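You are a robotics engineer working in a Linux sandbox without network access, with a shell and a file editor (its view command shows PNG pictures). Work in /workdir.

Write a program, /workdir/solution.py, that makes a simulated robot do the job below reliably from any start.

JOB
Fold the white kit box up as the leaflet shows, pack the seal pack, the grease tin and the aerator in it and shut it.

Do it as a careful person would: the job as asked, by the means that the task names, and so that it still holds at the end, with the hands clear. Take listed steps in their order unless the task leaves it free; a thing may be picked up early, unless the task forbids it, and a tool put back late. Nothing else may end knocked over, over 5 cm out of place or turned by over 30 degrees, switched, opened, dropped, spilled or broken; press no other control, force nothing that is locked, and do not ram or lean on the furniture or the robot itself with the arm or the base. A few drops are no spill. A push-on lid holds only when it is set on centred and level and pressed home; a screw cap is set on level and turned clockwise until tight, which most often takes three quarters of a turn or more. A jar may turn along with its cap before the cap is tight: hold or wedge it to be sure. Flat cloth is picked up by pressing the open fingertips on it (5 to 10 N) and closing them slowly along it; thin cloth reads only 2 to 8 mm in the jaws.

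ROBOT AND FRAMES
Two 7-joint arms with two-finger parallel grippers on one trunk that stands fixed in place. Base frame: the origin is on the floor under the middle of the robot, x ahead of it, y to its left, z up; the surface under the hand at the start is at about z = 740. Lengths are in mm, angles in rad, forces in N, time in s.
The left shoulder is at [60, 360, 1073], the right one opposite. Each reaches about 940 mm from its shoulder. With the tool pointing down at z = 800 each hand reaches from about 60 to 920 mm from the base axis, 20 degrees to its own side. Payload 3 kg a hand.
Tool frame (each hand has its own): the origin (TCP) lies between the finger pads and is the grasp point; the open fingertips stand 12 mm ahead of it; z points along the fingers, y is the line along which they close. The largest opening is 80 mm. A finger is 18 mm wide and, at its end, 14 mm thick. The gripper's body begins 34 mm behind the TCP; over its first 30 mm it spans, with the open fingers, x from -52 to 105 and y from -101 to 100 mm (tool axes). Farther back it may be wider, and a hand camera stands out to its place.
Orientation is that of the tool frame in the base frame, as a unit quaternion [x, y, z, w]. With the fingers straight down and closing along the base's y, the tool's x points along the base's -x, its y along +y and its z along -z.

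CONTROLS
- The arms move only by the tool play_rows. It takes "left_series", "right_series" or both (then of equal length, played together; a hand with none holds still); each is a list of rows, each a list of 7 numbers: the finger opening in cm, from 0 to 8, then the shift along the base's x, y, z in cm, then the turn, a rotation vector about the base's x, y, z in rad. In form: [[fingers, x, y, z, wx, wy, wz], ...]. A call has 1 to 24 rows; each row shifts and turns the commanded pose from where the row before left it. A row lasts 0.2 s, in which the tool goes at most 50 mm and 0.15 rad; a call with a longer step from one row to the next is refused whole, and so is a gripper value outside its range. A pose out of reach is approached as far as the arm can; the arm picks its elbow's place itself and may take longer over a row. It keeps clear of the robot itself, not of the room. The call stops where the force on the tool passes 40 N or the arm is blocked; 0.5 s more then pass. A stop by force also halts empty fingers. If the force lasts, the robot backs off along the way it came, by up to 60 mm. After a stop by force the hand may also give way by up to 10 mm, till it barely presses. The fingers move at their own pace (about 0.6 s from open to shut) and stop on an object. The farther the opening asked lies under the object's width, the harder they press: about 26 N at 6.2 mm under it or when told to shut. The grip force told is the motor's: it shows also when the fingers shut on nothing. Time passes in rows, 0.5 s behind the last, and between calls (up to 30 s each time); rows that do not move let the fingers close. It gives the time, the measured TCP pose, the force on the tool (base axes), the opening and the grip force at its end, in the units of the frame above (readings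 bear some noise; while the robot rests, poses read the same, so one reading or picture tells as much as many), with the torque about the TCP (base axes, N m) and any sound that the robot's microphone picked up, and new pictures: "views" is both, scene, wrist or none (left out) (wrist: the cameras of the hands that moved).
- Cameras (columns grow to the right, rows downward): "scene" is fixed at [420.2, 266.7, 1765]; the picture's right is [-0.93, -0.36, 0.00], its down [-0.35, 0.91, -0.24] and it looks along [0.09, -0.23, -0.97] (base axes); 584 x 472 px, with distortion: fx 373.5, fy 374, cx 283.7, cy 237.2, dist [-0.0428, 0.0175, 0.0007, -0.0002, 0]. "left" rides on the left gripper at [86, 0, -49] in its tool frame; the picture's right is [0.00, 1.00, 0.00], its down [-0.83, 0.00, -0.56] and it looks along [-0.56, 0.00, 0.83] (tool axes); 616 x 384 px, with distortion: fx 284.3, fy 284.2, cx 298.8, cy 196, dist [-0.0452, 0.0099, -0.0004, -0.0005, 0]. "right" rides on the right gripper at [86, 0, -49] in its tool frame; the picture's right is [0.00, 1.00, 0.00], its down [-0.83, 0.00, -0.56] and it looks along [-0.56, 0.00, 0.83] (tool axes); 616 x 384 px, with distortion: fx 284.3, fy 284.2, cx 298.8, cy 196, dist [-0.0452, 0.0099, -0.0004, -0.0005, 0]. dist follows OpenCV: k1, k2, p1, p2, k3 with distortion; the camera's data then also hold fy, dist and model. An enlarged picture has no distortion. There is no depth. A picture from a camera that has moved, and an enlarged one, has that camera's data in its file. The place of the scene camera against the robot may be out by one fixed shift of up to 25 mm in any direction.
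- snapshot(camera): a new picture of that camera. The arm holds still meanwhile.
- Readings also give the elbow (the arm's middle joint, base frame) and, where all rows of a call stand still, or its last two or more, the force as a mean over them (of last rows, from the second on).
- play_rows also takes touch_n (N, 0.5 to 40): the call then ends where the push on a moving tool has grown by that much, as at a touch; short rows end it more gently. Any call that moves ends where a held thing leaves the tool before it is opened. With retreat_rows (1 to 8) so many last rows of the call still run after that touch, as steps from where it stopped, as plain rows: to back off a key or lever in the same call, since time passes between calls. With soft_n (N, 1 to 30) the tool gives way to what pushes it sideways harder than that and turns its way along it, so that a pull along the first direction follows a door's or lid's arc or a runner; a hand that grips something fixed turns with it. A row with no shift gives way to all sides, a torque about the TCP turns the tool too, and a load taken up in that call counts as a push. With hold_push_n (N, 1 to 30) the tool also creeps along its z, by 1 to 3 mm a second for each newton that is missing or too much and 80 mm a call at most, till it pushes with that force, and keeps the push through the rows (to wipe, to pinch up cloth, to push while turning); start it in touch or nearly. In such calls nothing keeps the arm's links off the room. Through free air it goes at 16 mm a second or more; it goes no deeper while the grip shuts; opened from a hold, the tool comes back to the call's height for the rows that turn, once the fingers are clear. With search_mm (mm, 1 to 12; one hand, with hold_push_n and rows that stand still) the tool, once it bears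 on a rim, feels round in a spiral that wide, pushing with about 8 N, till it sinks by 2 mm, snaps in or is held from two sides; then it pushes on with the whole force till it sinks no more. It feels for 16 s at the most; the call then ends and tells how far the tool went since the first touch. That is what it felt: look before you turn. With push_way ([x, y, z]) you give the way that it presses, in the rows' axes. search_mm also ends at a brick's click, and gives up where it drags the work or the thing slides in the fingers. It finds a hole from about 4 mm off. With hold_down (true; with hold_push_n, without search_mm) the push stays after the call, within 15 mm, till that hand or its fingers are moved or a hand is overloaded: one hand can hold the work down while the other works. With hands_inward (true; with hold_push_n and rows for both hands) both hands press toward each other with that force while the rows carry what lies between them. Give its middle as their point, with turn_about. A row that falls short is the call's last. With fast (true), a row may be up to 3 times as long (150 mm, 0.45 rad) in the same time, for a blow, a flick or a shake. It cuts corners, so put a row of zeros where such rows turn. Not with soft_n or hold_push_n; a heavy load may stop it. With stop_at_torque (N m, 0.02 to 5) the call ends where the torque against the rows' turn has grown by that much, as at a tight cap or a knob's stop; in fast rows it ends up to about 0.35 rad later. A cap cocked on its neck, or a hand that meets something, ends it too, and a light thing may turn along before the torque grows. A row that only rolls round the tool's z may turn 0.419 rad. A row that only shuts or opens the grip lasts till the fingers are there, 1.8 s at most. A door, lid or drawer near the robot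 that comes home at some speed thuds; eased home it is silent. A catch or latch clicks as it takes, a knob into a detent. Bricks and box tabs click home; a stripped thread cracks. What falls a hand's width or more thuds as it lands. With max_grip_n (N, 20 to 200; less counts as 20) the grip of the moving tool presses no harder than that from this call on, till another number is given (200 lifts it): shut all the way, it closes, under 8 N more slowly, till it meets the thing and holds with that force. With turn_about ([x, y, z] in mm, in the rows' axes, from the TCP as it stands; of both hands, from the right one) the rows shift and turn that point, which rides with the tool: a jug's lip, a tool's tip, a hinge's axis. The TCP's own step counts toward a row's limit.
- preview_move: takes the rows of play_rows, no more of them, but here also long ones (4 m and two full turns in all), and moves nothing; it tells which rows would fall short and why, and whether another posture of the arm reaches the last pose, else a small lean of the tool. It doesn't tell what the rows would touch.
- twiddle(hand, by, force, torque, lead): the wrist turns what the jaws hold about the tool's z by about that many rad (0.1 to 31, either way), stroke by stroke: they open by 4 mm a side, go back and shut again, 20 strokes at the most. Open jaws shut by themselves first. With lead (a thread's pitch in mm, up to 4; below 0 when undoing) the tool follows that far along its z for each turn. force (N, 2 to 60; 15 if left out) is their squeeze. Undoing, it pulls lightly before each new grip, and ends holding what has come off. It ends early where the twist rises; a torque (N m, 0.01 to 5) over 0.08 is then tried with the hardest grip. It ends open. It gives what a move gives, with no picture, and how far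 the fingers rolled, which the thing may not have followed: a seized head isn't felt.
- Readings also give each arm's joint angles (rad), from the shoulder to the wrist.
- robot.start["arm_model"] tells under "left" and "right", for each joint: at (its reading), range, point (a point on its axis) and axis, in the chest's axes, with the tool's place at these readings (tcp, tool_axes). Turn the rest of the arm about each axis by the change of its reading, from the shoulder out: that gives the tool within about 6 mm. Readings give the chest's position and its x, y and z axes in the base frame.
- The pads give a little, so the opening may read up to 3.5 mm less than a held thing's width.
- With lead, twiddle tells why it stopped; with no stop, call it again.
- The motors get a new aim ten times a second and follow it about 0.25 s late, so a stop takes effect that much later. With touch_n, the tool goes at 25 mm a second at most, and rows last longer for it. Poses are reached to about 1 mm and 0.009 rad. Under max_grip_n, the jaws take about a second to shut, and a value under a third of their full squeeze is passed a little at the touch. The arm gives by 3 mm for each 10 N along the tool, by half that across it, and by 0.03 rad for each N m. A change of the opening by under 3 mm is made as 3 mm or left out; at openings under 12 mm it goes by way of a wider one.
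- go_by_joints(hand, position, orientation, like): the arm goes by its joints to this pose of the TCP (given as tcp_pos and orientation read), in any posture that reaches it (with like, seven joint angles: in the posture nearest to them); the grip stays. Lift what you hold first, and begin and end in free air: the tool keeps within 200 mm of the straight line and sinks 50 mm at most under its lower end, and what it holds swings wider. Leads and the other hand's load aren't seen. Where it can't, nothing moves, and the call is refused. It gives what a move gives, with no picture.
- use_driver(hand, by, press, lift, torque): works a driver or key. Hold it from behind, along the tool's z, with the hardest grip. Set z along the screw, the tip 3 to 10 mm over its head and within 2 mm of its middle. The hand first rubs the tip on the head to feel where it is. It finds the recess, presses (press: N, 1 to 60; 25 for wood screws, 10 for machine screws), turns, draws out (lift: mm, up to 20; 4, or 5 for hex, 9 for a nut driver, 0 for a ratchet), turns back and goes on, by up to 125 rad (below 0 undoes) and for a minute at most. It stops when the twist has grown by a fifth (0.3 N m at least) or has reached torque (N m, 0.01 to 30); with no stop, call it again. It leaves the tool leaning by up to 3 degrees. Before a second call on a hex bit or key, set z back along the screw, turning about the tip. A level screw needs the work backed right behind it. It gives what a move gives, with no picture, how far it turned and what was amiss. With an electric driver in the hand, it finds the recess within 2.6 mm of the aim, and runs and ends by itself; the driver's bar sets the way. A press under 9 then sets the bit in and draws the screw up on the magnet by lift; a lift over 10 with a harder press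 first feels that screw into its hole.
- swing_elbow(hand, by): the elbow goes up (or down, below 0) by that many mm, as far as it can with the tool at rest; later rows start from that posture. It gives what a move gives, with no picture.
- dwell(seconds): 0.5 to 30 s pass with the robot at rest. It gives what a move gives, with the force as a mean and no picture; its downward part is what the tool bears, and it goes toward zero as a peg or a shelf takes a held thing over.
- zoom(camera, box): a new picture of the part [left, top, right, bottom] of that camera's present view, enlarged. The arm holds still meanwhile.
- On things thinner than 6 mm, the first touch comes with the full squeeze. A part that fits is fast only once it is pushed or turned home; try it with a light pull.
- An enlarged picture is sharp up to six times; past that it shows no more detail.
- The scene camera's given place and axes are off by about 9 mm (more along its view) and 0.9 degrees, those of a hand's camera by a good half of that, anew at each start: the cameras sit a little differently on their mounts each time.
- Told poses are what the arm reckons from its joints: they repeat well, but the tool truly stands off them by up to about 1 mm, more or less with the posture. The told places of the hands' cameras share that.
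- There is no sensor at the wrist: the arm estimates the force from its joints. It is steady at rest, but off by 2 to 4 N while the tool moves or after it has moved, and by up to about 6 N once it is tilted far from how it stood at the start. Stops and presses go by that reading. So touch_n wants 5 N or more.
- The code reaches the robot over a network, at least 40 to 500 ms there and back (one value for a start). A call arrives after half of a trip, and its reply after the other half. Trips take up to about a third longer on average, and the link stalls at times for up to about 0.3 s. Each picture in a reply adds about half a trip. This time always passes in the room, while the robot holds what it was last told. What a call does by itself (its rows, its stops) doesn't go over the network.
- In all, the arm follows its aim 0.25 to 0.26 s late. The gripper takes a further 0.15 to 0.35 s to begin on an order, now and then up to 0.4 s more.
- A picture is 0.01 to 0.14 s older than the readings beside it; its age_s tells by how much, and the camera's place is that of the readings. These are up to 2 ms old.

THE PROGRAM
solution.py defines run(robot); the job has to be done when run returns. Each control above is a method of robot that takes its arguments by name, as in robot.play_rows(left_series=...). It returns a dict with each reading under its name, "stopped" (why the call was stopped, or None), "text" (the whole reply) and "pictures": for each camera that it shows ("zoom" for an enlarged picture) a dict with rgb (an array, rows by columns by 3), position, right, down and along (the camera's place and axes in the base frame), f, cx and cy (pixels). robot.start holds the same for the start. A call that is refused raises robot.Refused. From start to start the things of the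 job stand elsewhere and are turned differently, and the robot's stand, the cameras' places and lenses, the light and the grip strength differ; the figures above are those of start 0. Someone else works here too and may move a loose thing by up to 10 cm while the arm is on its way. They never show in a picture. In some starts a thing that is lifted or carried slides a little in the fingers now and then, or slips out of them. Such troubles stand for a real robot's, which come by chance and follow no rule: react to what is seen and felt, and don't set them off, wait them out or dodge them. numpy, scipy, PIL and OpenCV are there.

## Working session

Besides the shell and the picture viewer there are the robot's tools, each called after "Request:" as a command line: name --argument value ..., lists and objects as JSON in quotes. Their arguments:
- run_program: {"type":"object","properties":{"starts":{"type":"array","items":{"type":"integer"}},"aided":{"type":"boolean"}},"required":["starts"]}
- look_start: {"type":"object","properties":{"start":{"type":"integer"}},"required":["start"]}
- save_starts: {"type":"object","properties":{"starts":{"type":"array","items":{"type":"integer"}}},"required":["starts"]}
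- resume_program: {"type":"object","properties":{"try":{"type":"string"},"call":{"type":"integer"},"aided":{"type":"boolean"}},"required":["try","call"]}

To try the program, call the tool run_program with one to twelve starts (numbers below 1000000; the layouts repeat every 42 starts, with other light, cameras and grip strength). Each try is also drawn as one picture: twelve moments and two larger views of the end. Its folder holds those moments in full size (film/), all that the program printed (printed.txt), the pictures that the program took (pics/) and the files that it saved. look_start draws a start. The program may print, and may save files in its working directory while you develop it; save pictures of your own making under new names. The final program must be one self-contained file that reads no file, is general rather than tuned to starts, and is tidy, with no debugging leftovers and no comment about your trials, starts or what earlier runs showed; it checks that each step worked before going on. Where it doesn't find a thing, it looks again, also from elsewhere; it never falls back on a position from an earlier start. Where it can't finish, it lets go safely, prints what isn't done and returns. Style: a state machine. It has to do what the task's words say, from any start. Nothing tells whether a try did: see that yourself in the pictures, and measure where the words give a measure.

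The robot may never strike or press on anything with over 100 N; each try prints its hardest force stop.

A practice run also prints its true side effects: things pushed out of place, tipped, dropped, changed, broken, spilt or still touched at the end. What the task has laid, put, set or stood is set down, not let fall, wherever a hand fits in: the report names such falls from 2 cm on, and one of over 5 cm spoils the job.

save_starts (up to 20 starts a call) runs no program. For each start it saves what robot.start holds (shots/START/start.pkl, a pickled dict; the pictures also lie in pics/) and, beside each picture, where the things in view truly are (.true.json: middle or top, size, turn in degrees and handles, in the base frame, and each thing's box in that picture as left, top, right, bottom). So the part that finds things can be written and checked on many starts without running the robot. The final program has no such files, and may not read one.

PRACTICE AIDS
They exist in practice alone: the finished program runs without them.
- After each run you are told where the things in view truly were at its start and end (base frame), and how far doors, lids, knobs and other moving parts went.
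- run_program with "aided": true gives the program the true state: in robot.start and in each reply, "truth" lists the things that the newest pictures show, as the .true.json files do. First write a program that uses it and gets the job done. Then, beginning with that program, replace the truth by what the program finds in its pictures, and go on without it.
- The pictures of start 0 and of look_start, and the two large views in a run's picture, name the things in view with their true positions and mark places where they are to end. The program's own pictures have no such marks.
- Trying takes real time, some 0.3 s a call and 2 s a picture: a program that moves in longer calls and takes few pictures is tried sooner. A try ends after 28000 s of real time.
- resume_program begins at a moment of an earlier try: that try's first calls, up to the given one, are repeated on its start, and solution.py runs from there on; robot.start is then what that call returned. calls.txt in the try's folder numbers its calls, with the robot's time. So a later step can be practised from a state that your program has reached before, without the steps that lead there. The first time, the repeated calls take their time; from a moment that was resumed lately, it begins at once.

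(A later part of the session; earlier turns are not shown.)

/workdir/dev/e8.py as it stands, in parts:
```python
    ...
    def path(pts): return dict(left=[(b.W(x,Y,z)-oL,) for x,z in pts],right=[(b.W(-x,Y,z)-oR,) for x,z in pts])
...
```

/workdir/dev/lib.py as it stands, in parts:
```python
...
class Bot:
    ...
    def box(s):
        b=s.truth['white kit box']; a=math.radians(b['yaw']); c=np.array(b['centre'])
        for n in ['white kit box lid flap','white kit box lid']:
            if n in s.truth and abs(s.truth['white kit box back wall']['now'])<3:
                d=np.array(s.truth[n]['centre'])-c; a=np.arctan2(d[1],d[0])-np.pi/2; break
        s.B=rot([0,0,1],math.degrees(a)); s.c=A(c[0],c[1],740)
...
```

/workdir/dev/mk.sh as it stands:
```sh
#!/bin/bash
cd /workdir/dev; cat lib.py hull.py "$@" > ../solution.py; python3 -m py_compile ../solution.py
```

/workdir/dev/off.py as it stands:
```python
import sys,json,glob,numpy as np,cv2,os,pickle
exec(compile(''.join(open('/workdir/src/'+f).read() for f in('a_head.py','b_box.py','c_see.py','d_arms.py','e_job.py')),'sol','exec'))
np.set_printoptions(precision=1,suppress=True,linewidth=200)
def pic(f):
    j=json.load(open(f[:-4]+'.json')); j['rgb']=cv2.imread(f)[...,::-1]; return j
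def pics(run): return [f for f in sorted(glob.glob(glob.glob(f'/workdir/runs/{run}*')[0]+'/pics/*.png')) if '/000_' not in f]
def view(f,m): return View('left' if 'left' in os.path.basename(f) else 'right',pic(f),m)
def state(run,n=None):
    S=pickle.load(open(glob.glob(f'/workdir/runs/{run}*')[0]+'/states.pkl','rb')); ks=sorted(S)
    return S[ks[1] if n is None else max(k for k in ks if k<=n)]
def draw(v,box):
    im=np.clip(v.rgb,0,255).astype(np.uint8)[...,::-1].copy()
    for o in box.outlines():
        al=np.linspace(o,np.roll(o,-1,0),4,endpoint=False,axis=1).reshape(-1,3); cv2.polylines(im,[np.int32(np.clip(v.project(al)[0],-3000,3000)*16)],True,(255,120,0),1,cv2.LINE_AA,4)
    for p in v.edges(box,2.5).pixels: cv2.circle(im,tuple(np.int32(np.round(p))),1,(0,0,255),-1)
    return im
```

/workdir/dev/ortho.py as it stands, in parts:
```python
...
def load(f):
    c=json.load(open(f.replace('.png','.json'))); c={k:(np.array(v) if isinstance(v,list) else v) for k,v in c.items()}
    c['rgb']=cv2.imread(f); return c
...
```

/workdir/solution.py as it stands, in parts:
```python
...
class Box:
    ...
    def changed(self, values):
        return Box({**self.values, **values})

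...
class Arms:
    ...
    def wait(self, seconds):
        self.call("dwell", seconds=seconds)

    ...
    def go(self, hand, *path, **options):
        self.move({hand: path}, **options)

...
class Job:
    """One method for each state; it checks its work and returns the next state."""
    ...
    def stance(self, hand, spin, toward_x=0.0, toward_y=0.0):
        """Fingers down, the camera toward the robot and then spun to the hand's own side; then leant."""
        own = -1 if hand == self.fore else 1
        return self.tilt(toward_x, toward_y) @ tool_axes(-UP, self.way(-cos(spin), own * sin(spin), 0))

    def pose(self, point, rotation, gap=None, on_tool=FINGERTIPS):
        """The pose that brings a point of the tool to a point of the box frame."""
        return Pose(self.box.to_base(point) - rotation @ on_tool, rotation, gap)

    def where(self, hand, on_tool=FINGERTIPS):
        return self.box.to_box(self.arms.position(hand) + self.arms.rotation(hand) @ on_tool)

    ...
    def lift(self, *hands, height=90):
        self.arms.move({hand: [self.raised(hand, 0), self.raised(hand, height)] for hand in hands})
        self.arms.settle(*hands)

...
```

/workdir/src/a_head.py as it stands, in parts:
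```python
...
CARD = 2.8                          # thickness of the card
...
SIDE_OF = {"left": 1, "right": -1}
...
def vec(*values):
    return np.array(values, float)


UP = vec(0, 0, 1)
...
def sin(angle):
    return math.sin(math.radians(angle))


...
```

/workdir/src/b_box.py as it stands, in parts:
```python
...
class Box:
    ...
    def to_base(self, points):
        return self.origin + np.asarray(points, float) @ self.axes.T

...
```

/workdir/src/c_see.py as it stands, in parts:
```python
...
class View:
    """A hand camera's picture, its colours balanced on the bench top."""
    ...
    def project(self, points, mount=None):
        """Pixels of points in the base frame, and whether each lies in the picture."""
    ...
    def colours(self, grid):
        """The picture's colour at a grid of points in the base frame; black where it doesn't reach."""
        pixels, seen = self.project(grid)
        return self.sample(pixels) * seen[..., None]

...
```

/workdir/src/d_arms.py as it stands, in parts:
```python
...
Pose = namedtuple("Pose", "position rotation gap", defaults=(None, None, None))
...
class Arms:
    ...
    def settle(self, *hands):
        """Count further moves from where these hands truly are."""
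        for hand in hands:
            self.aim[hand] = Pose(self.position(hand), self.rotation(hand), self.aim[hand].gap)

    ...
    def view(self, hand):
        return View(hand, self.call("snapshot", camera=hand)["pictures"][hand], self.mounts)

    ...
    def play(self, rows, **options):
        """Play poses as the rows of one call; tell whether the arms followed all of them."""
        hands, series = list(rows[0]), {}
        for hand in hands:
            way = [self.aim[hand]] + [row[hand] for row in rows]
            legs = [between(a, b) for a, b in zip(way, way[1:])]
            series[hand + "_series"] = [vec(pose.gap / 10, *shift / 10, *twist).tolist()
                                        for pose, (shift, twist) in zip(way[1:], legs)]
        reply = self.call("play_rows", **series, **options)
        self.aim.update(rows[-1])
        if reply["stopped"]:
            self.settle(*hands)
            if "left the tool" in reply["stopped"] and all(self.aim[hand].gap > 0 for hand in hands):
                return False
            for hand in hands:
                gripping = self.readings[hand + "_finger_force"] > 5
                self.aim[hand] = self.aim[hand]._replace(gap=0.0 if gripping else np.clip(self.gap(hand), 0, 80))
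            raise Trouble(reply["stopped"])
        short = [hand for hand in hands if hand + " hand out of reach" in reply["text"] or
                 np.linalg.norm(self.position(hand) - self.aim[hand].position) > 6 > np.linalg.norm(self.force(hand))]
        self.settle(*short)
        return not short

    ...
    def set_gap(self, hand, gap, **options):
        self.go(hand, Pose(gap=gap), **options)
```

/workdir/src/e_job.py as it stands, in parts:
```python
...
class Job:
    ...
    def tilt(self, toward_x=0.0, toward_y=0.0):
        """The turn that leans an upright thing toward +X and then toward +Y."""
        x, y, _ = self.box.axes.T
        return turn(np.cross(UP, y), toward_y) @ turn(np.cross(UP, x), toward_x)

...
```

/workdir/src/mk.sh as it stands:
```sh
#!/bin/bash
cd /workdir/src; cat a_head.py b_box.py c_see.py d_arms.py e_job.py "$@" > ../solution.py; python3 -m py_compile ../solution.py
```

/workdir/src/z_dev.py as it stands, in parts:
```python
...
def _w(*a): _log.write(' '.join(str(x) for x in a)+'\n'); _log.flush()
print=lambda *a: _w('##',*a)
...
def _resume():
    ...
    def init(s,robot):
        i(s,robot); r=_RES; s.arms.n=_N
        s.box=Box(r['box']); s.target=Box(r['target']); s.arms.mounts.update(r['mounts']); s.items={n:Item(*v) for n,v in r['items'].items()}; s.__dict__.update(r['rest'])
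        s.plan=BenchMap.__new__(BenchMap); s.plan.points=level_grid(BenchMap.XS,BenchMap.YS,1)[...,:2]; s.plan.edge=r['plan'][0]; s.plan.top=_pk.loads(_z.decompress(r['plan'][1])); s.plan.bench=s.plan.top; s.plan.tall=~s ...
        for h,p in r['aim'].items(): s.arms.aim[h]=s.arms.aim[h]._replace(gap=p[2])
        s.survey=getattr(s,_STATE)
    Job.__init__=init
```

```bash
cd /workdir/src; cat > res.py <<'EOF'
"""python3 res.py RUN[_startN] CALL STATE [extra.py] : build solution.py that resumes in STATE with the knowledge saved at or before CALL"""
import sys,pickle,glob,os,subprocess,base64
run,call,state=sys.argv[1],int(sys.argv[2]),sys.argv[3]
d=glob.glob(f'/workdir/runs/{int(run):03d}_*')[0] if run.isdigit() else '/workdir/runs/'+run
S=pickle.load(open(d+'/states.pkl','rb')); k=max(n for n in S if n<=call); print(d,'state of call',k)
open('/tmp/resume.py','w').write(f'''
import base64 as _b
_RES=_pk.loads(_b.b64decode({base64.b64encode(pickle.dumps(S[k]))!r})); _STATE={state!r}; _N={call}
_resume()
''')
subprocess.run(['/workdir/src/mk.sh','z_dev.py',*sys.argv[4:],'/tmp/resume.py'])
EOF
cat > /tmp/x1.py <<'EOF'

def exp(s):
    a=s.arms; s.box=s.box.changed(dict(x=621.2,y=-82.9,yaw=2.0))
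    rot=s.stance(s.fore,0)
    for z in (45,43.5,42,40.5,39,37.5):
        a.go(s.fore,s.pose((0,-93,z),rot,0),step=4); a.wait(0.7)
        _w(z,s.where(s.fore))
        if a.clicks: break
    s.lift(s.fore)
Job.exp=exp
EOF
python3 res.py 068_start22 180 exp /tmp/x1.py
```

```text
/workdir/runs/068_start22 state of call 138
```

Request:
resume_program --try "068_start22" --call 180 --aided true

```text
start 22: the program ran to its end; ended at 326 s after 13 calls; force stops 0; side effects: none; picture: runs/069_start22/film.png
truly, at the start (base frame, mm): white kit box middle [730.0, -17.0, 741.0], turned 1.0 degrees; seal pack middle [683.0, 434.0, 750.0], turned -172.0 degrees; white kit box inside top [729.0, -16.0, 743.0], turned 1.0 degrees; grease tin middle [866.0, 419.0, 750.0], turned -13.0 degrees; aerator middle [731.0, -414.0, 749.0], turned 75.0 degrees; white kit box left front ear middle [617.0, -142.0, 741.0], turned to -0.0 degrees (shut 90.0, open 0.0); white kit box inner wall middle [734.0, -192.0, 741.0], turned to 0.0 degrees (shut 90.0, open 0.0); white kit box wall top middle [733.0, -165.0, 741.0], turned to -0.0 degrees (shut 90.0, open 0.0); white kit box left lid wing middle [618.0, 220.0, 741.0], turned to 0.0 degrees (shut 90.0, open 0.0); white kit box front wall middle [732.0, -138.0, 741.0], turned to -0.0 degrees (shut 90.0, open 0.0); white kit box left back ear middle [611.0, 100.0, 741.0], turned to 0.0 degrees (shut 90.0, open 0.0); white kit box left side middle [614.0, -20.0, 741.0], turned to 0.0 degrees (shut 90.0, open 0.0); white kit box lid flap middle [722.0, 330.0, 741.0], turned to 0.0 degrees (shut 90.0, open 0.0); white kit box right front ear middle [848.0, -137.0, 741.0], turned to -0.0 degrees (shut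 90.0, open 0.0); white kit box lid middle [724.0, 219.0, 741.0], turned to 0.0 degrees (shut 90.0, open 0.0); white kit box back wall middle [727.0, 103.0, 741.0], turned to -0.0 degrees (shut 90.0, open 0.0)
truly, at the end (base frame, mm): white kit box middle [621.0, -82.0, 742.0], turned 2.0 degrees; seal pack middle [683.0, 434.0, 750.0], turned -172.0 degrees; white kit box inside top [621.0, -80.0, 743.0], turned 2.0 degrees; grease tin middle [866.0, 419.0, 750.0], turned -13.0 degrees; aerator middle [731.0, -414.0, 749.0], turned 75.0 degrees; white kit box wall top middle [625.0, -176.0, 791.0], turned to 70.2 degrees (shut 90.0, open 0.0); white kit box inner wall middle [624.0, -171.0, 768.0], turned to 107.4 degrees (shut 90.0, open 0.0); white kit box front wall middle [625.0, -179.0, 766.0], turned to 89.7 degrees (shut 90.0, open 0.0); white kit box left front ear middle [562.0, -178.0, 766.0], turned to 89.6 degrees (shut 90.0, open 0.0); white kit box right front ear middle [687.0, -173.0, 766.0], turned to 89.6 degrees (shut 90.0, open 0.0); white kit box left side middle [529.0, -86.0, 766.0], turned to 88.8 degrees (shut 90.0, open 0.0); white kit box right side middle [713.0, -79.0, 766.0], turned to 88.3 degrees (shut 90.0, open 0.0); white kit box lid flap middle [607.0, 265.0, 742.0], turned to 0.1 degrees (shut 90.0, open 0.0); white kit box left back ear middle [552.0, 13.0, 766.0], turned to 80.0 degrees (shut 90.0, open 0.0); white kit box right back ear middle [683.0, 18.0, 766.0], turned to 80.0 degrees (shut 90.0, open 0.0); white kit box lid middle [612.0, 154.0, 741.0], turned to 0.0 degrees (shut 90.0, open 0.0)
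truly, parts that move: white kit box left front ear turns from 90 (shut) to 0 (open) degrees: -0 at the start, -10 to 134.7 on the way, 89.6 at the end; white kit box inner wall turns from 90 (shut) to 0 (open) degrees: 0 at the start, 0 to 109.9 on the way, 107.4 at the end; white kit box wall top turns from 90 (shut) to 0 (open) degrees: -0 at the start, -0 to 97.3 on the way, 70.2 at the end; white kit box left lid wing turns from 90 (shut) to 0 (open) degrees: 0 at the start, 0 to 0.1 on the way, 0 at the end; white kit box front wall turns from 90 (shut) to 0 (open) degrees: -0 at the start, -0 to 91.3 on the way, 89.7 at the end; white kit box left back ear turns from 90 (shut) to 0 (open) degrees: 0 at the start, -10.3 to 135.7 on the way, 80 at the end; white kit box left side turns from 90 (shut) to 0 (open) degrees: 0 at the start, -0.7 to 140.8 on the way, 88.8 at the end; white kit box lid flap turns from 90 (shut) to 0 (open) degrees: 0 at the start, 0 to 0.1 on the way, 0.1 at the end
```

```bash
cd /workdir; cat runs/069_start22/log.txt | cut -c1-200
```

```text
181  F[-6 -1 14]g0.0 A[1 1 0]g79.7  box@621,-82,742/2/0 pack@683,434,750/-172/0 tin@866,419,750/-13/0 aerator@731,-414,749/75/0 wt=70 iw=108 fw=90 lfe=90 rfe=90 ls=90 rs=88 lbe=80 rbe=80  
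182  F[-6 -1 14]g0.0 A[1 1 0]g79.7   
45 [ -0.5 -92.6  51.7]
183  F[-5 -1 16]g0.0 A[1 1 0]g79.7   
184  F[-5 -1 16]g0.0 A[1 1 0]g79.7   
43.5 [ -0.5 -92.7  51.7]
185  F[-6 -1 18]g0.0 A[1 1 0]g79.7   
186  F[-5 -1 18]g0.0 A[1 1 0]g79.7   
42 [ -0.4 -92.7  51.7]
187  F[-7 -2 22]g0.0 A[1 1 0]g79.7   
188  F[-7 -2 22]g0.0 A[1 1 0]g79.7   
40.5 [ -0.4 -92.7  51.6]
189  F[-8 -2 24]g0.0 A[1 1 0]g79.7   
190  F[-8 -2 24]g0.0 A[1 1 0]g79.7   
39 [ -0.3 -92.6  51.6]
191  F[-10 -3 28]g0.0 A[1 1 0]g79.7   
192  F[-10 -3 29]g0.0 A[1 1 0]g79.7   
37.5 [ -0.3 -92.5  51.5]
193 lift:693 F[-1 1 -0]g0.0 A[1 1 -0]g79.7   
## The box is folded, packed and shut.
```

```bash
cd /workdir; cat > /tmp/a.py <<'EOF'
exec(open('/workdir/dev/off.py').read())
S=state('068_start22',138); m=S['mounts']; 
fs=pics('068_start22'); print([os.path.basename(f) for f in fs][:60])
EOF
python3 /tmp/a.py; grep -n "LOCATE\|>>" runs/068_start22/log.txt | head -30
```

```text
['002_left.png', '003_right.png', '005_left.png', '006_right.png', '009_left.png', '010_right.png', '012_left.png', '013_right.png', '016_left.png', '017_right.png', '019_left.png', '026_left.png', '027_right.png', '030_left.png', '037_left.png', '038_right.png', '040_left.png', '048_left.png', '049_right.png', '051_left.png', '052_right.png', '054_right.png', '113_left.png', '114_right.png', '116_left.png', '117_right.png', '119_right.png', '169_left.png', '170_right.png', '172_right.png', '226_left.png', '227_right.png', '229_right.png', '254_left.png', '255_right.png', '257_right.png']
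1:>> survey at 0 clock 0.0
7:>> clear at 12 clock 11.0
8:>> place at 12 clock 11.0
10:= LOCATE x=729.3 y=-18.2 yaw=1.1 sup 452 0.99 err [0.8 1.2] -0.1
16:>> place at 21 clock 25.8
18:= LOCATE x=654.4 y=-76.7 yaw=1.4 sup 398 0.88 err [1.6 0.7] 0.6
24:>> place at 30 clock 37.9
26:= LOCATE x=629.8 y=-83.8 yaw=1.6 sup 444 0.98 err [0.2 0.8] 0.4
32:>> place at 39 clock 47.2
34:= LOCATE x=619.5 y=-84.9 yaw=1.0 sup 440 0.96 err [0.5 0.9] 0.0
35:>> sides at 42 clock 49.0
37:= LOCATE x=619.4 y=-84.8 yaw=1.0 side+=-0.2 side-=-1.0 sup 440 0.96 err [0.6 0.8] 0.0
83:>> sides at 91 clock 139.0
85:= LOCATE x=620.7 y=-83.2 yaw=1.8 side+=81.8 side-=83.4 sup 334 0.81 err [0.3 1.2] 0.2
86:>> ears at 94 clock 141.5
88:= LOCATE x=620.7 y=-83.1 yaw=1.8 side+=82.0 side-=83.4 sup 312 0.76 err [0.3 1.1] 0.2
129:>> front_wall at 138 clock 251.1
131:= LOCATE x=621.2 y=-82.9 yaw=2.0 side+=82.1 side-=84.2 sup 342 0.79 err [-0.2  0.9] 0.0
180:>> front_wall at 189 clock 324.6
183:= LOCATE x=620.9 y=-83.5 yaw=2.1 side+=88.5 side-=90.0 sup 242 0.56 err [0.2 1.5] -0.1
206:>> front_wall at 215 clock 366.4
209:= LOCATE x=621.2 y=-78.9 yaw=2.3 side+=82.3 side-=84.7 sup 252 0.59 err [-0.1  0.9] 0.7
```

```bash
cd /workdir; cat > /tmp/x1.py <<'EOF'

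def exp(s):
    a=s.arms; s.box=s.box.changed(dict(x=619.9,y=-83.9,yaw=1.0))
    h=s.fore
    R=s.stance(h,90,0,0)
    # camera looking straight down on the slot
    R=s.tilt(0,34)@R
    cam=s.box.to_base((50,-88,120)); p=cam-R@vec(86,0,-49)
    a.go(h,Pose(p+UP*60,R,80),Pose(p))
    v=a.view(h)
    g=np.array([[(x,y,CARD) for x in np.arange(10,100,0.12)] for y in np.arange(-70,-110,-0.12)])
    im=v.colours(s.box.to_base(g))
    px=v.project(s.box.to_base(vec((10,-70,CARD),(100,-110,CARD))))[0]; _w(px)
    z=a.robot.zoom(camera=h,box=[int(px[:,0].min()),int(px[:,1].min()),int(px[:,0].max()),int(px[:,1].max())])['pictures']['zoom']
    z.setdefault('dist',[0]*5); z.setdefault('fy',z['f']); z['dist']=z['dist'] or [0]*5
    vz=View(h,z,a.mounts); im2=vz.colours(s.box.to_base(g))
    im=np.clip(np.vstack([im,im2]),0,255).astype(np.uint8)[...,::-1].copy()
    for y in range(-75,-110,-5):
        for o in (0,len(g)): r=int((-70-y)/0.12)+o; cv2.line(im,(0,r),(40,r),(0,0,255),1); cv2.putText(im,str(y),(42,r+4),0,0.4,(0,0,255))
    cv2.imwrite('slot.png',im)
Job.exp=exp
EOF
cd src; python3 res.py 068_start22 44 exp /tmp/x1.py
```

```text
/workdir/runs/068_start22 state of call 42
```

Request:
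resume_program --try "068_start22" --call 44 --aided false

```text
start 22: the program ran to its end; ended at 53 s after 3 calls; force stops 0; side effects: none; picture: runs/070_start22/film.png
truly, at the start (base frame, mm): white kit box middle [730.0, -17.0, 741.0], turned 1.0 degrees; seal pack middle [683.0, 434.0, 750.0], turned -172.0 degrees; white kit box inside top [729.0, -16.0, 743.0], turned 1.0 degrees; grease tin middle [866.0, 419.0, 750.0], turned -13.0 degrees; aerator middle [731.0, -414.0, 749.0], turned 75.0 degrees; white kit box left front ear middle [617.0, -142.0, 741.0], turned to -0.0 degrees (shut 90.0, open 0.0); white kit box inner wall middle [734.0, -192.0, 741.0], turned to 0.0 degrees (shut 90.0, open 0.0); white kit box wall top middle [733.0, -165.0, 741.0], turned to -0.0 degrees (shut 90.0, open 0.0); white kit box left lid wing middle [618.0, 220.0, 741.0], turned to 0.0 degrees (shut 90.0, open 0.0); white kit box front wall middle [732.0, -138.0, 741.0], turned to -0.0 degrees (shut 90.0, open 0.0); white kit box left back ear middle [611.0, 100.0, 741.0], turned to 0.0 degrees (shut 90.0, open 0.0); white kit box left side middle [614.0, -20.0, 741.0], turned to 0.0 degrees (shut 90.0, open 0.0); white kit box lid flap middle [722.0, 330.0, 741.0], turned to 0.0 degrees (shut 90.0, open 0.0); white kit box right front ear middle [848.0, -137.0, 741.0], turned to -0.0 degrees (shut 90.0, open 0.0); white kit box lid middle [724.0, 219.0, 741.0], turned to 0.0 degrees (shut 90.0, open 0.0); white kit box back wall middle [727.0, 103.0, 741.0], turned to -0.0 degrees (shut 90.0, open 0.0)
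truly, at the end (base frame, mm): white kit box middle [620.0, -84.0, 742.0], turned 1.0 degrees; seal pack middle [683.0, 434.0, 750.0], turned -172.0 degrees; white kit box inside top [620.0, -82.0, 743.0], turned 1.0 degrees; grease tin middle [866.0, 419.0, 750.0], turned -13.0 degrees; aerator middle [731.0, -414.0, 749.0], turned 75.0 degrees; white kit box right side middle [735.0, -81.0, 742.0], turned to 0.0 degrees (shut 90.0, open 0.0); white kit box front wall middle [622.0, -205.0, 742.0], turned to 0.0 degrees (shut 90.0, open 0.0); white kit box right front ear middle [738.0, -204.0, 742.0], turned to 0.0 degrees (shut 90.0, open 0.0); white kit box wall top middle [623.0, -232.0, 742.0], turned to 0.0 degrees (shut 90.0, open 0.0); white kit box inner wall middle [623.0, -259.0, 742.0], turned to 0.0 degrees (shut 90.0, open 0.0); white kit box left side middle [504.0, -86.0, 742.0], turned to 0.0 degrees (shut 90.0, open 0.0); white kit box back wall middle [617.0, 37.0, 742.0], turned to -0.0 degrees (shut 90.0, open 0.0); white kit box right back ear middle [733.0, 39.0, 742.0], turned to 0.0 degrees (shut 90.0, open 0.0); white kit box left front ear middle [507.0, -209.0, 742.0], turned to 0.0 degrees (shut 90.0, open 0.0); white kit box lid flap middle [613.0, 263.0, 742.0], turned to 0.0 degrees (shut 90.0, open 0.0); white kit box lid middle [615.0, 152.0, 741.0], turned to 0.0 degrees (shut 90.0, open 0.0)
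truly, parts that move: white kit box left front ear turns from 90 (shut) to 0 (open) degrees: -0 at the start, -0 to -0 on the way, 0 at the end; white kit box inner wall turns from 90 (shut) to 0 (open) degrees: 0 at the start, 0 to 0 on the way, 0 at the end; white kit box wall top turns from 90 (shut) to 0 (open) degrees: -0 at the start, -0 to -0 on the way, 0 at the end; white kit box left lid wing turns from 90 (shut) to 0 (open) degrees: 0 at the start, 0 to 0.1 on the way, 0.1 at the end; white kit box front wall turns from 90 (shut) to 0 (open) degrees: -0 at the start, -0 to -0 on the way, 0 at the end; white kit box left back ear turns from 90 (shut) to 0 (open) degrees: 0 at the start, 0 to 0 on the way, 0 at the end; white kit box left side turns from 90 (shut) to 0 (open) degrees: 0 at the start, 0 to 0 on the way, 0 at the end; white kit box lid flap turns from 90 (shut) to 0 (open) degrees: 0 at the start, 0 to 0 on the way, 0 at the end
```

View /workdir/runs/070_start22/slot.png

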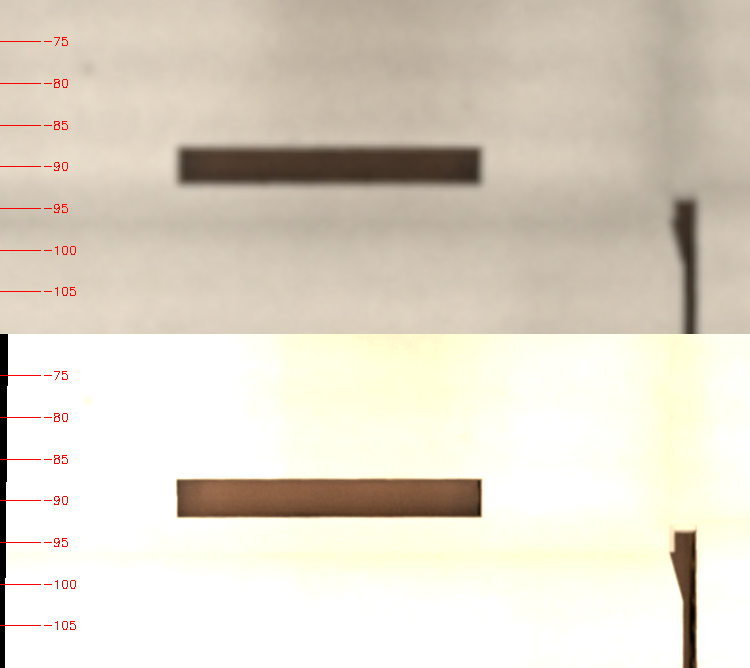

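```bash
cd /workdir; cat > /tmp/x1.py <<'EOF'

def exp(s):
    a=s.arms; s.box=s.box.changed(dict(x=621.2,y=-82.9,yaw=2.0)); h=s.fore
    a.aim[h]=a.aim[h]._replace(gap=26); a.aim[s.aft]=a.aim[s.aft]._replace(gap=0)
    rot=s.stance(s.fore,0)
    for z in (10,6,4,2,0,-2):
        a.go(h,s.pose((-55,-93.5,z),rot,26),step=4); a.wait(0.5)
        _w(z,s.where(h))
    for k in range(2):
        a.set_gap(h,0); a.wait(0.5); a.set_gap(h,26); a.wait(0.5)
        if a.clicks: break
    s.lift(s.fore)
Job.exp=exp
EOF
cd src; python3 res.py 068_start22 176 exp /tmp/x1.py
```

```text
/workdir/runs/068_start22 state of call 138
```

Request:
resume_program --try "068_start22" --call 176 --aided true

```text
start 22: the program ran to its end; ended at 323 s after 19 calls; force stops 0; side effects: kit box left side is still touched; picture: runs/071_start22/film.png
truly, at the start (base frame, mm): white kit box middle [730.0, -17.0, 741.0], turned 1.0 degrees; seal pack middle [683.0, 434.0, 750.0], turned -172.0 degrees; white kit box inside top [729.0, -16.0, 743.0], turned 1.0 degrees; grease tin middle [866.0, 419.0, 750.0], turned -13.0 degrees; aerator middle [731.0, -414.0, 749.0], turned 75.0 degrees; white kit box left front ear middle [617.0, -142.0, 741.0], turned to -0.0 degrees (shut 90.0, open 0.0); white kit box inner wall middle [734.0, -192.0, 741.0], turned to 0.0 degrees (shut 90.0, open 0.0); white kit box wall top middle [733.0, -165.0, 741.0], turned to -0.0 degrees (shut 90.0, open 0.0); white kit box left lid wing middle [618.0, 220.0, 741.0], turned to 0.0 degrees (shut 90.0, open 0.0); white kit box front wall middle [732.0, -138.0, 741.0], turned to -0.0 degrees (shut 90.0, open 0.0); white kit box left back ear middle [611.0, 100.0, 741.0],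 turned to 0.0 degrees (shut 90.0, open 0.0); white kit box left side middle [614.0, -20.0, 741.0], turned to 0.0 degrees (shut 90.0, open 0.0); white kit box lid flap middle [722.0, 330.0, 741.0], turned to 0.0 degrees (shut 90.0, open 0.0); white kit box right front ear middle [848.0, -137.0, 741.0], turned to -0.0 degrees (shut 90.0, open 0.0); white kit box lid middle [724.0, 219.0, 741.0], turned to 0.0 degrees (shut 90.0, open 0.0); white kit box back wall middle [727.0, 103.0, 741.0], turned to -0.0 degrees (shut 90.0, open 0.0)
truly, at the end (base frame, mm): white kit box middle [620.0, -82.0, 742.0], turned 2.0 degrees; seal pack middle [683.0, 434.0, 750.0], turned -172.0 degrees; white kit box inside top [620.0, -81.0, 743.0], turned 2.0 degrees; grease tin middle [866.0, 419.0, 750.0], turned -13.0 degrees; aerator middle [731.0, -414.0, 749.0], turned 75.0 degrees; white kit box left back ear middle [552.0, 13.0, 766.0], turned to 80.0 degrees (shut 90.0, open 0.0); white kit box left side middle [529.0, -86.0, 766.0], turned to 89.8 degrees (shut 90.0, open 0.0); white kit box left front ear middle [562.0, -178.0, 766.0], turned to 89.6 degrees (shut 90.0, open 0.0); white kit box wall top middle [624.0, -176.0, 790.0], turned to 90.4 degrees (shut 90.0, open 0.0); white kit box inner wall middle [624.0, -172.0, 766.0], turned to 88.8 degrees (shut 90.0, open 0.0); white kit box front wall middle [624.0, -179.0, 766.0], turned to 89.4 degrees (shut 90.0, open 0.0); white kit box back wall middle [616.0, 38.0, 742.0], turned to 0.0 degrees (shut 90.0, open 0.0); white kit box right front ear middle [687.0, -173.0, 766.0], turned to 89.6 degrees (shut 90.0, open 0.0); white kit box right back ear middle [682.0, 18.0, 766.0], turned to 79.9 degrees (shut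 90.0, open 0.0); white kit box left lid wing middle [506.0, 153.0, 742.0], turned to 0.0 degrees (shut 90.0, open 0.0); white kit box right side middle [712.0, -79.0, 766.0], turned to 89.2 degrees (shut 90.0, open 0.0)
truly, parts that move: white kit box left front ear turns from 90 (shut) to 0 (open) degrees: -0 at the start, -10 to 134.7 on the way, 89.6 at the end; white kit box inner wall turns from 90 (shut) to 0 (open) degrees: 0 at the start, 0 to 109.9 on the way, 88.8 at the end; white kit box wall top turns from 90 (shut) to 0 (open) degrees: -0 at the start, -0 to 97.3 on the way, 90.4 at the end; white kit box left lid wing turns from 90 (shut) to 0 (open) degrees: 0 at the start, 0 to 0.1 on the way, 0 at the end; white kit box front wall turns from 90 (shut) to 0 (open) degrees: -0 at the start, -0 to 91.3 on the way, 89.4 at the end; white kit box left back ear turns from 90 (shut) to 0 (open) degrees: 0 at the start, -10.3 to 135.7 on the way, 80 at the end; white kit box left side turns from 90 (shut) to 0 (open) degrees: 0 at the start, -0.7 to 140.8 on the way, 89.8 at the end; white kit box lid flap turns from 90 (shut) to 0 (open) degrees: 0 at the start, 0 to 0.1 on the way, 0.1 at the end
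```

```bash
cd /workdir; cat runs/071_start22/log.txt | cut -c1-200
```

```text
177  F[1 1 0]g26.2 A[2 0 -1]g2.7  box@620,-82,742/2/0 pack@683,434,750/-172/0 tin@866,419,750/-13/0 aerator@731,-414,749/75/0 lfe=90 lbe=80 fw=90 iw=108 ls=90 wt=70 rfe=90 rbe=80 rs=88  
178  F[1 0 -0]g26.2 A[2 0 -0]g2.7   
10 [-55.3 -93.4  10.2]
179  F[-1 2 0]g26.2 A[3 0 -1]g2.7   
180  F[-1 2 0]g26.2 A[3 0 -0]g2.7   
6 [-54.9 -93.2   6.6]
181  F[-1 1 2]g26.2 A[3 0 -1]g2.7   
182  F[-1 1 2]g26.2 A[3 0 -1]g2.7   
4 [-55.  -93.2   5.8]
183  F[-3 -0 6]g26.2 A[2 1 1]g2.7   
184  F[-3 -0 7]g26.2 A[3 -0 -1]g2.7   
2 [-54.8 -93.1   5.8]
185  F[-5 -0 11]g26.2 A[3 1 -0]g2.7   
186  F[-5 -1 11]g26.2 A[4 1 -2]g2.7   
0 [-54.6 -92.9   5.7]
187  F[-6 1 15]g26.2 A[3 1 -1]g2.7   
188  F[-6 1 15]g26.2 A[3 1 -1]g2.7   
-2 [-54.5 -93.    5.7]
189  F[-7 0 18]g9.2 A[5 1 -1]g2.7  wt=72  
190  F[-6 0 18]g9.2 A[5 0 -1]g2.7   
191  F[-1 2 0]g26.2 A[2 -0 -1]g2.7  iw=106  
192  F[-11 -0 30]g26.2 A[4 -1 -2]g2.7  iw=89 wt=90   !heard: click, click
193  F[-10 1 30]g26.2 A[4 -0 -2]g2.7   
194 lift:693 F[-1 1 -0]g26.2 A[2 0 -1]g2.7   
195 lift:693 F[-0 1 0]g26.2 A[2 1 -1]g2.7   
## The box is folded, packed and shut.
```

```bash
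cd /workdir; python3 - <<'EOF'
p='src/d_arms.py'; s=open(p).read()
s=s.replace('''        if reply["stopped"]:
            self.settle(*hands)
            if "left the tool" in reply["stopped"] and all(self.aim[hand].gap > 0 for hand in hands):
                return False
''','''        if reply["stopped"]:
            resting = {hand: self.aim[hand] for hand in SIDE_OF if hand not in hands}
            self.settle(*SIDE_OF)
            if "left the tool" in reply["stopped"] and all(self.aim[hand].gap > 0 for hand in hands):
                if resting:
                    self.play([resting])
                return False
''')
open(p,'w').write(s)
EOF
cat > /tmp/x1.py <<'EOF'

def exp(s):
    a=s.arms; s.box=s.box.changed(dict(x=594.6,y=81.8,yaw=179.6)); h=s.fore; finger=s.front_finger
    a.aim[h]=a.aim[h]._replace(gap=29.6); a.aim[s.aft]=a.aim[s.aft]._replace(gap=0,position=a.aim[s.aft].position-2.2*UP)
    for gap,lean,height in ((33,10,14),(29,10,14),(25,10,14),(21.5,8,14.5),(18,6,15),(15,4,15.5),(12,2,16),(2,0,16.5)):
        width=max(gap,9.5)
        a.go(h,finger(-98.5+width-35*sin(lean),height,-lean,width,pad=True)._replace(gap=gap),max_grip_n=20); a.wait(0.5)
    a.set_gap(h,26,max_grip_n=200)
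    rot=s.stance(s.fore,0)
    for z in (8,2,-2,-5,-7):
        a.go(h,s.pose((-55,-93.5,z),rot,26),step=4); a.wait(0.5)
        _w(z,s.where(h))
    for k in range(2):
        if a.clicks: break
        a.set_gap(h,2); a.wait(0.5); a.set_gap(h,26); a.wait(0.5); _w(s.where(h))
    s.lift(s.fore)
Job.exp=exp
EOF
cd src; python3 res.py 068_start27 141 exp /tmp/x1.py
```

```text
/workdir/runs/068_start27 state of call 122
```

Request:
resume_program --try "068_start27" --call 141 --aided true

```text
start 27: the program crashed; ended at 364 s after 56 calls; force stops 3, the hardest at 66 N; side effects: none; picture: runs/072_start27/film.png
truly, at the start (base frame, mm): white kit box middle [643.0, 89.0, 741.0], turned -171.0 degrees; seal pack middle [629.0, 480.0, 750.0], turned 107.0 degrees; white kit box inside top [643.0, 87.0, 743.0], turned -171.0 degrees; grease tin middle [866.0, 223.0, 750.0], turned 174.0 degrees; aerator middle [651.0, -441.0, 749.0], turned -177.0 degrees; white kit box inner wall middle [614.0, 262.0, 741.0], turned to 0.0 degrees (shut 90.0, open 0.0); white kit box wall top middle [619.0, 235.0, 741.0], turned to -0.0 degrees (shut 90.0, open 0.0); white kit box right lid wing middle [578.0, -165.0, 741.0], turned to 0.0 degrees (shut 90.0, open 0.0); white kit box front wall middle [623.0, 208.0, 741.0], turned to -0.0 degrees (shut 90.0, open 0.0); white kit box right front ear middle [509.0, 191.0, 741.0], turned to -0.0 degrees (shut 90.0, open 0.0); white kit box right back ear middle [549.0, -49.0, 741.0], turned to 0.0 degrees (shut 90.0, open 0.0); white kit box lid middle [682.0, -144.0, 741.0], turned to 0.0 degrees (shut 90.0, open 0.0); white kit box left front ear middle [737.0, 228.0, 741.0], turned to -0.0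 degrees (shut 90.0, open 0.0); white kit box lid flap middle [700.0, -254.0, 741.0], turned to 0.0 degrees (shut 90.0, open 0.0); white kit box back wall middle [663.0, -30.0, 741.0], turned to -0.0 degrees (shut 90.0, open 0.0); white kit box right side middle [529.0, 70.0, 741.0], turned to 0.0 degrees (shut 90.0, open 0.0)
truly, at the end (base frame, mm): white kit box middle [610.0, 47.0, 742.0], turned -174.0 degrees; seal pack middle [629.0, 480.0, 750.0], turned 107.0 degrees; white kit box inside top [610.0, 46.0, 743.0], turned -174.0 degrees; grease tin middle [866.0, 223.0, 750.0], turned 174.0 degrees; aerator middle [651.0, -441.0, 749.0], turned -177.0 degrees; white kit box lid flap middle [646.0, -298.0, 742.0], turned to 0.1 degrees (shut 90.0, open 0.0); white kit box right lid wing middle [529.0, -202.0, 742.0], turned to 0.1 degrees (shut 90.0, open 0.0); white kit box wall top middle [600.0, 141.0, 790.0], turned to 90.6 degrees (shut 90.0, open 0.0); white kit box lid middle [634.0, -188.0, 741.0], turned to 0.0 degrees (shut 90.0, open 0.0); white kit box front wall middle [600.0, 144.0, 766.0], turned to 89.4 degrees (shut 90.0, open 0.0); white kit box left front ear middle [662.0, 147.0, 766.0], turned to 89.6 degrees (shut 90.0, open 0.0); white kit box inner wall middle [601.0, 137.0, 766.0], turned to 88.6 degrees (shut 90.0, open 0.0); white kit box right front ear middle [538.0, 134.0, 766.0], turned to 89.6 degrees (shut 90.0, open 0.0); white kit box left lid wing middle [740.0, -180.0, 742.0], turned to 0.1 degrees (shut 90.0, open 0.0); white kit box right back ear middle [555.0, -57.0, 766.0], turned to 79.7 degrees (shut 90.0, open 0.0); white kit box back wall middle [622.0, -73.0, 741.0], turned to -0.0 degrees (shut 90.0, open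 0.0)
truly, parts that move: white kit box inner wall turns from 90 (shut) to 0 (open) degrees: 0 at the start, 0 to 108.9 on the way, 88.6 at the end; white kit box wall top turns from 90 (shut) to 0 (open) degrees: -0 at the start, -0 to 97.4 on the way, 90.6 at the end; white kit box right lid wing turns from 90 (shut) to 0 (open) degrees: 0 at the start, 0 to 0.1 on the way, 0.1 at the end; white kit box front wall turns from 90 (shut) to 0 (open) degrees: -0 at the start, -0 to 91.3 on the way, 89.4 at the end; white kit box right front ear turns from 90 (shut) to 0 (open) degrees: -0 at the start, -11.7 to 134.2 on the way, 89.6 at the end; white kit box right back ear turns from 90 (shut) to 0 (open) degrees: 0 at the start, -12 to 135.3 on the way, 79.7 at the end; white kit box lid turns from 90 (shut) to 0 (open) degrees: 0 at the start, 0 to 3.9 on the way, 0 at the end; white kit box left front ear turns from 90 (shut) to 0 (open) degrees: -0 at the start, -5.7 to 135.1 on the way, 89.6 at the end
Traceback (most recent call last):
  File "solution.py", line 1431, in run
    print("Not done:", ", ".join(LEFT_TO_DO[LEFT_TO_DO.index(name):]))
                                            ~~~~~~~~~~~~~~~~^^^^^^
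ValueError: tuple.index(x): x not in tuple
```

```bash
cd /workdir; cat runs/072_start27/log.txt | cut -c1-160
```

```text
142  F[-4 5 3]g33.2 A[0 -1 5]g2.8  box@596,82,741/179/0 pack@629,480,750/107/0 tin@866,223,750/174/0 aerator@651,-441,749/-177/0 rfe=90 rbe=80 iw=56 fw=90 rs=90
143  F[-4 5 3]g33.2 A[1 -2 4]g2.8   
144  F[-1 6 2]g29.8 A[1 -3 4]g2.8  iw=61  
145  F[-1 5 2]g29.6 A[0 -3 5]g2.8   
146  F[-3 8 3]g27.2 A[1 -5 4]g2.8  iw=64 wt=96  
147  F[-2 7 3]g27.2 A[1 -5 4]g2.8   
148  F[-1 7 4]g23.8 A[1 -5 4]g2.8  iw=74 wt=88  
149  F[-0 7 3]g23.8 A[1 -5 4]g2.8   
150  F[-1 5 1]g20.0 A[1 -5 4]g2.8  iw=87 wt=80 ls=88  
151  F[-0 5 1]g20.0 A[2 -5 2]g2.8   
152  F[-1 6 4]g18.4 A[2 -5 2]g2.8  iw=91 wt=78  
153  F[-2 6 3]g18.2 A[0 -5 4]g2.8   
154  F[0 3 -2]g11.0 A[0 -1 1]g2.8  iw=109 wt=70 STOP stopped in row 1 (left hand): the held thing left the tool; the commanded pose is now the measured one 
155  F[1 3 -1]g11.0 A[-2 -2 6]g2.8   
156  F[0 2 -2]g10.8 A[-1 -1 5]g2.8   
157  F[1 2 -3]g10.8 A[-1 -1 5]g2.8   
158  F[1 2 -1]g9.2 A[-1 -1 4]g2.8  wt=71  
159  F[2 2 -0]g9.2 A[-1 -1 4]g2.8   
160  F[0 1 1]g26.4 A[-1 -2 6]g2.8  wt=70  
161  F[-3 3 -0]g26.4 A[-1 -2 5]g2.8   
162  F[-3 3 -0]g26.4 A[-1 -2 6]g2.8   
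8 [-55.  -93.7   8.5]
163  F[-2 2 8]g26.4 A[-0 -2 4]g2.8   
164  F[-2 2 7]g26.4 A[0 -2 3]g2.8   
2 [-54.6 -93.5   5.4]
165  F[-3 1 17]g26.4 A[1 -2 3]g2.8   
166  F[-3 0 16]g26.4 A[-1 -2 5]g2.8   
-2 [-54.6 -93.3   5.3]
167  F[-6 -1 24]g26.4 A[-0 -2 5]g2.8   
168  F[-6 -0 24]g26.4 A[1 -2 3]g2.8   
-5 [-54.5 -93.2   5.3]
169  F[-7 -2 28]g26.4 A[1 -2 3]g2.8   
170  F[-8 -2 29]g26.4 A[1 -2 5]g2.8   
-7 [-54.3 -93.1   5.3]
171  F[-9 -1 29]g10.4 A[1 -2 5]g2.8   
172  F[-7 -0 31]g10.4 A[2 -2 3]g2.8   
173  F[-0 -0 -0]g26.4 A[-1 0 6]g2.8  iw=105 wt=74  
174  F[-0 3 4]g26.4 A[-1 1 2]g2.8  iw=89 wt=91 STOP stopped in row 1 (left hand): the force on the tool passed its limit at 50 N (the readings are from after th
## exp: stopped in row 1 (left hand): the force on the tool passed its limit at 50 N (the readings are from after the stop); the commanded pose is now the measu
175 let_go:1412 F[-0 2 5]g26.4 A[1 -1 1]g24.8   
176 draw_back<let_go:1128 F[-0 1 5]g26.4 A[-1 -1 1]g24.8   
177 let_go:1412 F[0 2 1]g48.2 A[-1 -1 1]g24.8   
178 draw_back<let_go:1128 F[0 2 0]g48.2 A[-0 -1 1]g24.8   
179 let_go:1416 F[-0 2 -1]g48.2 A[-0 -1 0]g24.8   
180 let_go:1416 F[-0 0 0]g48.2 A[0 -0 1]g24.8   
181 let_go:1417 F[-1 3 -0]g80.0 A[0 2 1]g80.0   
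182  F[-0 3 4]g28.8 A[0 0 1]g80.0  box@612,67,742/-175/0 STOP stopped in row 13 (left hand): the force on the tool passed its limit at 49 N (the readings are fr
## exp: stopped in row 13 (left hand): the force on the tool passed its limit at 49 N (the readings are from after the stop); the commanded pose is now the meas
183 let_go:1412 F[-2 2 3]g28.8 A[0 0 1]g80.0   
184 draw_back<let_go:1128 F[-2 2 3]g28.8 A[-0 -1 2]g80.0   
185 let_go:1412 F[-2 0 6]g50.4 A[-0 -1 2]g80.0  box@611,60,742/-175/0  
186 draw_back<let_go:1128 F[-1 2 -0]g51.0 A[-0 -2 2]g80.0   
187 let_go:1416 F[-1 1 -0]g51.0 A[1 0 1]g80.0   
188 let_go:1416 F[-1 2 -1]g51.0 A[2 1 1]g80.0   
189 let_go:1417 F[1 3 0]g80.0 A[1 0 2]g80.0   
190  F[-0 -2 -0]g33.2 A[1 -0 0]g80.0  box@609,57,742/-175/0 STOP stopped in row 13 (left hand): the force on the tool passed its limit at 66 N (the readings are
## exp: stopped in row 13 (left hand): the force on the tool passed its limit at 66 N (the readings are from after the stop); the commanded pose is now the meas
191 let_go:1412 F[-1 0 -0]g33.2 A[1 -0 1]g80.0   
192 draw_back<let_go:1128 F[-1 0 -0]g33.2 A[-0 1 0]g80.0   
193 let_go:1412 F[-1 -1 0]g55.0 A[0 1 0]g80.0  box@610,48,741/-174/0  
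194 draw_back<let_go:1128 F[-1 1 -2]g55.2 A[0 1 1]g80.0   
195 let_go:1416 F[0 1 -1]g55.2 A[-0 -0 1]g80.0   
196 let_go:1416 F[-1 2 0]g55.2 A[-0 -0 1]g80.0   
197 let_go:1417 F[-0 1 1]g80.0 A[1 -0 1]g80.0   
```

```bash
cd /workdir; python3 - <<'EOF'
p='src/z_dev.py'; s=open(p).read()
s=s.replace("        s.survey=getattr(s,_STATE)\n","""        s.survey=getattr(s,_STATE)
        if _STATE=='exp':
            def exp():
                try: return Job.exp(s)
                except Trouble as e: _w('## exp:',e)
            s.survey=exp
""")
open(p,'w').write(s)
EOF
cat > /tmp/x1.py <<'EOF'

def exp(s):
    a=s.arms; s.box=s.box.changed(dict(x=594.6,y=81.8,yaw=179.6)); h=s.fore; finger=s.front_finger
    a.aim[h]=a.aim[h]._replace(gap=29.6); a.aim[s.aft]=a.aim[s.aft]._replace(gap=0,position=a.aim[s.aft].position-2.2*UP)
    for gap,lean,height in ((29,10,14),(25,10,14),(21.5,8,14.5),(18,6,15),(14,3,15.5),(2,0,16.5)):
        width=max(gap,9.5)
        a.go(h,finger(-98.5+width-35*sin(lean),height,-lean,width,pad=True)._replace(gap=gap)); a.wait(0.5)
    for lean,height in ((0,14.5),(3,13.5),(6,12.5),(9,11.5),(12,10.5)):
        a.go(h,finger(-89,height,-lean,9.5+35*sin(lean),pad=True)._replace(gap=2),step=2); a.wait(0.5)
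    a.set_gap(h,30)
    rot=s.stance(s.fore,0)
    for z in (12,2,-2,-5,-7):
        a.go(h,s.pose((-55,-93.5,z),rot,30),step=4); a.wait(0.5)
        _w(z,s.where(h))
    s.lift(s.fore)
Job.exp=exp
EOF
cd src; python3 res.py 068_start27 141 exp /tmp/x1.py
```

```text
/workdir/runs/068_start27 state of call 122
```

Request:
resume_program --try "068_start27" --call 141 --aided true

```text
start 27: the program ran to its end; ended at 324 s after 36 calls; force stops 0; side effects: kit box right side is still touched; picture: runs/073_start27/film.png
truly, at the start (base frame, mm): white kit box middle [643.0, 89.0, 741.0], turned -171.0 degrees; seal pack middle [629.0, 480.0, 750.0], turned 107.0 degrees; white kit box inside top [643.0, 87.0, 743.0], turned -171.0 degrees; grease tin middle [866.0, 223.0, 750.0], turned 174.0 degrees; aerator middle [651.0, -441.0, 749.0], turned -177.0 degrees; white kit box inner wall middle [614.0, 262.0, 741.0], turned to 0.0 degrees (shut 90.0, open 0.0); white kit box wall top middle [619.0, 235.0, 741.0], turned to -0.0 degrees (shut 90.0, open 0.0); white kit box right lid wing middle [578.0, -165.0, 741.0], turned to 0.0 degrees (shut 90.0, open 0.0); white kit box front wall middle [623.0, 208.0, 741.0], turned to -0.0 degrees (shut 90.0, open 0.0); white kit box right front ear middle [509.0, 191.0, 741.0], turned to -0.0 degrees (shut 90.0, open 0.0); white kit box right back ear middle [549.0, -49.0, 741.0], turned to 0.0 degrees (shut 90.0, open 0.0); white kit box lid middle [682.0, -144.0, 741.0], turned to 0.0 degrees (shut 90.0, open 0.0); white kit box left front ear middle [737.0, 228.0, 741.0], turned to -0.0 degrees (shut 90.0, open 0.0); white kit box lid flap middle [700.0, -254.0, 741.0], turned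 to 0.0 degrees (shut 90.0, open 0.0); white kit box back wall middle [663.0, -30.0, 741.0], turned to -0.0 degrees (shut 90.0, open 0.0); white kit box right side middle [529.0, 70.0, 741.0], turned to 0.0 degrees (shut 90.0, open 0.0)
truly, at the end (base frame, mm): white kit box middle [597.0, 81.0, 741.0], turned 179.0 degrees; seal pack middle [629.0, 480.0, 750.0], turned 107.0 degrees; white kit box inside top [597.0, 79.0, 743.0], turned 179.0 degrees; grease tin middle [866.0, 223.0, 750.0], turned 174.0 degrees; aerator middle [651.0, -441.0, 749.0], turned -177.0 degrees; white kit box right back ear middle [531.0, -17.0, 766.0], turned to 79.9 degrees (shut 90.0, open 0.0); white kit box right side middle [505.0, 82.0, 766.0], turned to 89.6 degrees (shut 90.0, open 0.0); white kit box right front ear middle [536.0, 175.0, 766.0], turned to 89.6 degrees (shut 90.0, open 0.0); white kit box wall top middle [598.0, 174.0, 790.0], turned to 89.4 degrees (shut 90.0, open 0.0); white kit box inner wall middle [598.0, 170.0, 766.0], turned to 89.8 degrees (shut 90.0, open 0.0); white kit box front wall middle [598.0, 177.0, 766.0], turned to 89.4 degrees (shut 90.0, open 0.0); white kit box back wall middle [595.0, -40.0, 741.0], turned to 0.0 degrees (shut 90.0, open 0.0); white kit box left back ear middle [661.0, -19.0, 766.0], turned to 79.2 degrees (shut 90.0, open 0.0); white kit box left side middle [689.0, 79.0, 766.0], turned to 89.2 degrees (shut 90.0, open 0.0); white kit box lid middle [594.0, -156.0, 742.0], turned to -0.0 degrees (shut 90.0, open 0.0); white kit box left lid wing middle [700.0, -160.0, 742.0], turned to 0.1 degrees (shut 90.0, open 0.0)
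truly, parts that move: white kit box inner wall turns from 90 (shut) to 0 (open) degrees: 0 at the start, 0 to 109 on the way, 89.8 at the end; white kit box wall top turns from 90 (shut) to 0 (open) degrees: -0 at the start, -0 to 96.9 on the way, 89.4 at the end; white kit box right lid wing turns from 90 (shut) to 0 (open) degrees: 0 at the start, 0 to 0 on the way, 0 at the end; white kit box front wall turns from 90 (shut) to 0 (open) degrees: -0 at the start, -0 to 90.5 on the way, 89.4 at the end; white kit box right front ear turns from 90 (shut) to 0 (open) degrees: -0 at the start, -0 to 90.3 on the way, 89.6 at the end; white kit box right back ear turns from 90 (shut) to 0 (open) degrees: 0 at the start, 0 to 79.9 on the way, 79.9 at the end; white kit box lid turns from 90 (shut) to 0 (open) degrees: 0 at the start, 0 to 0 on the way, -0 at the end; white kit box left front ear turns from 90 (shut) to 0 (open) degrees: -0 at the start, -0 to -0 on the way, -0 at the end
```

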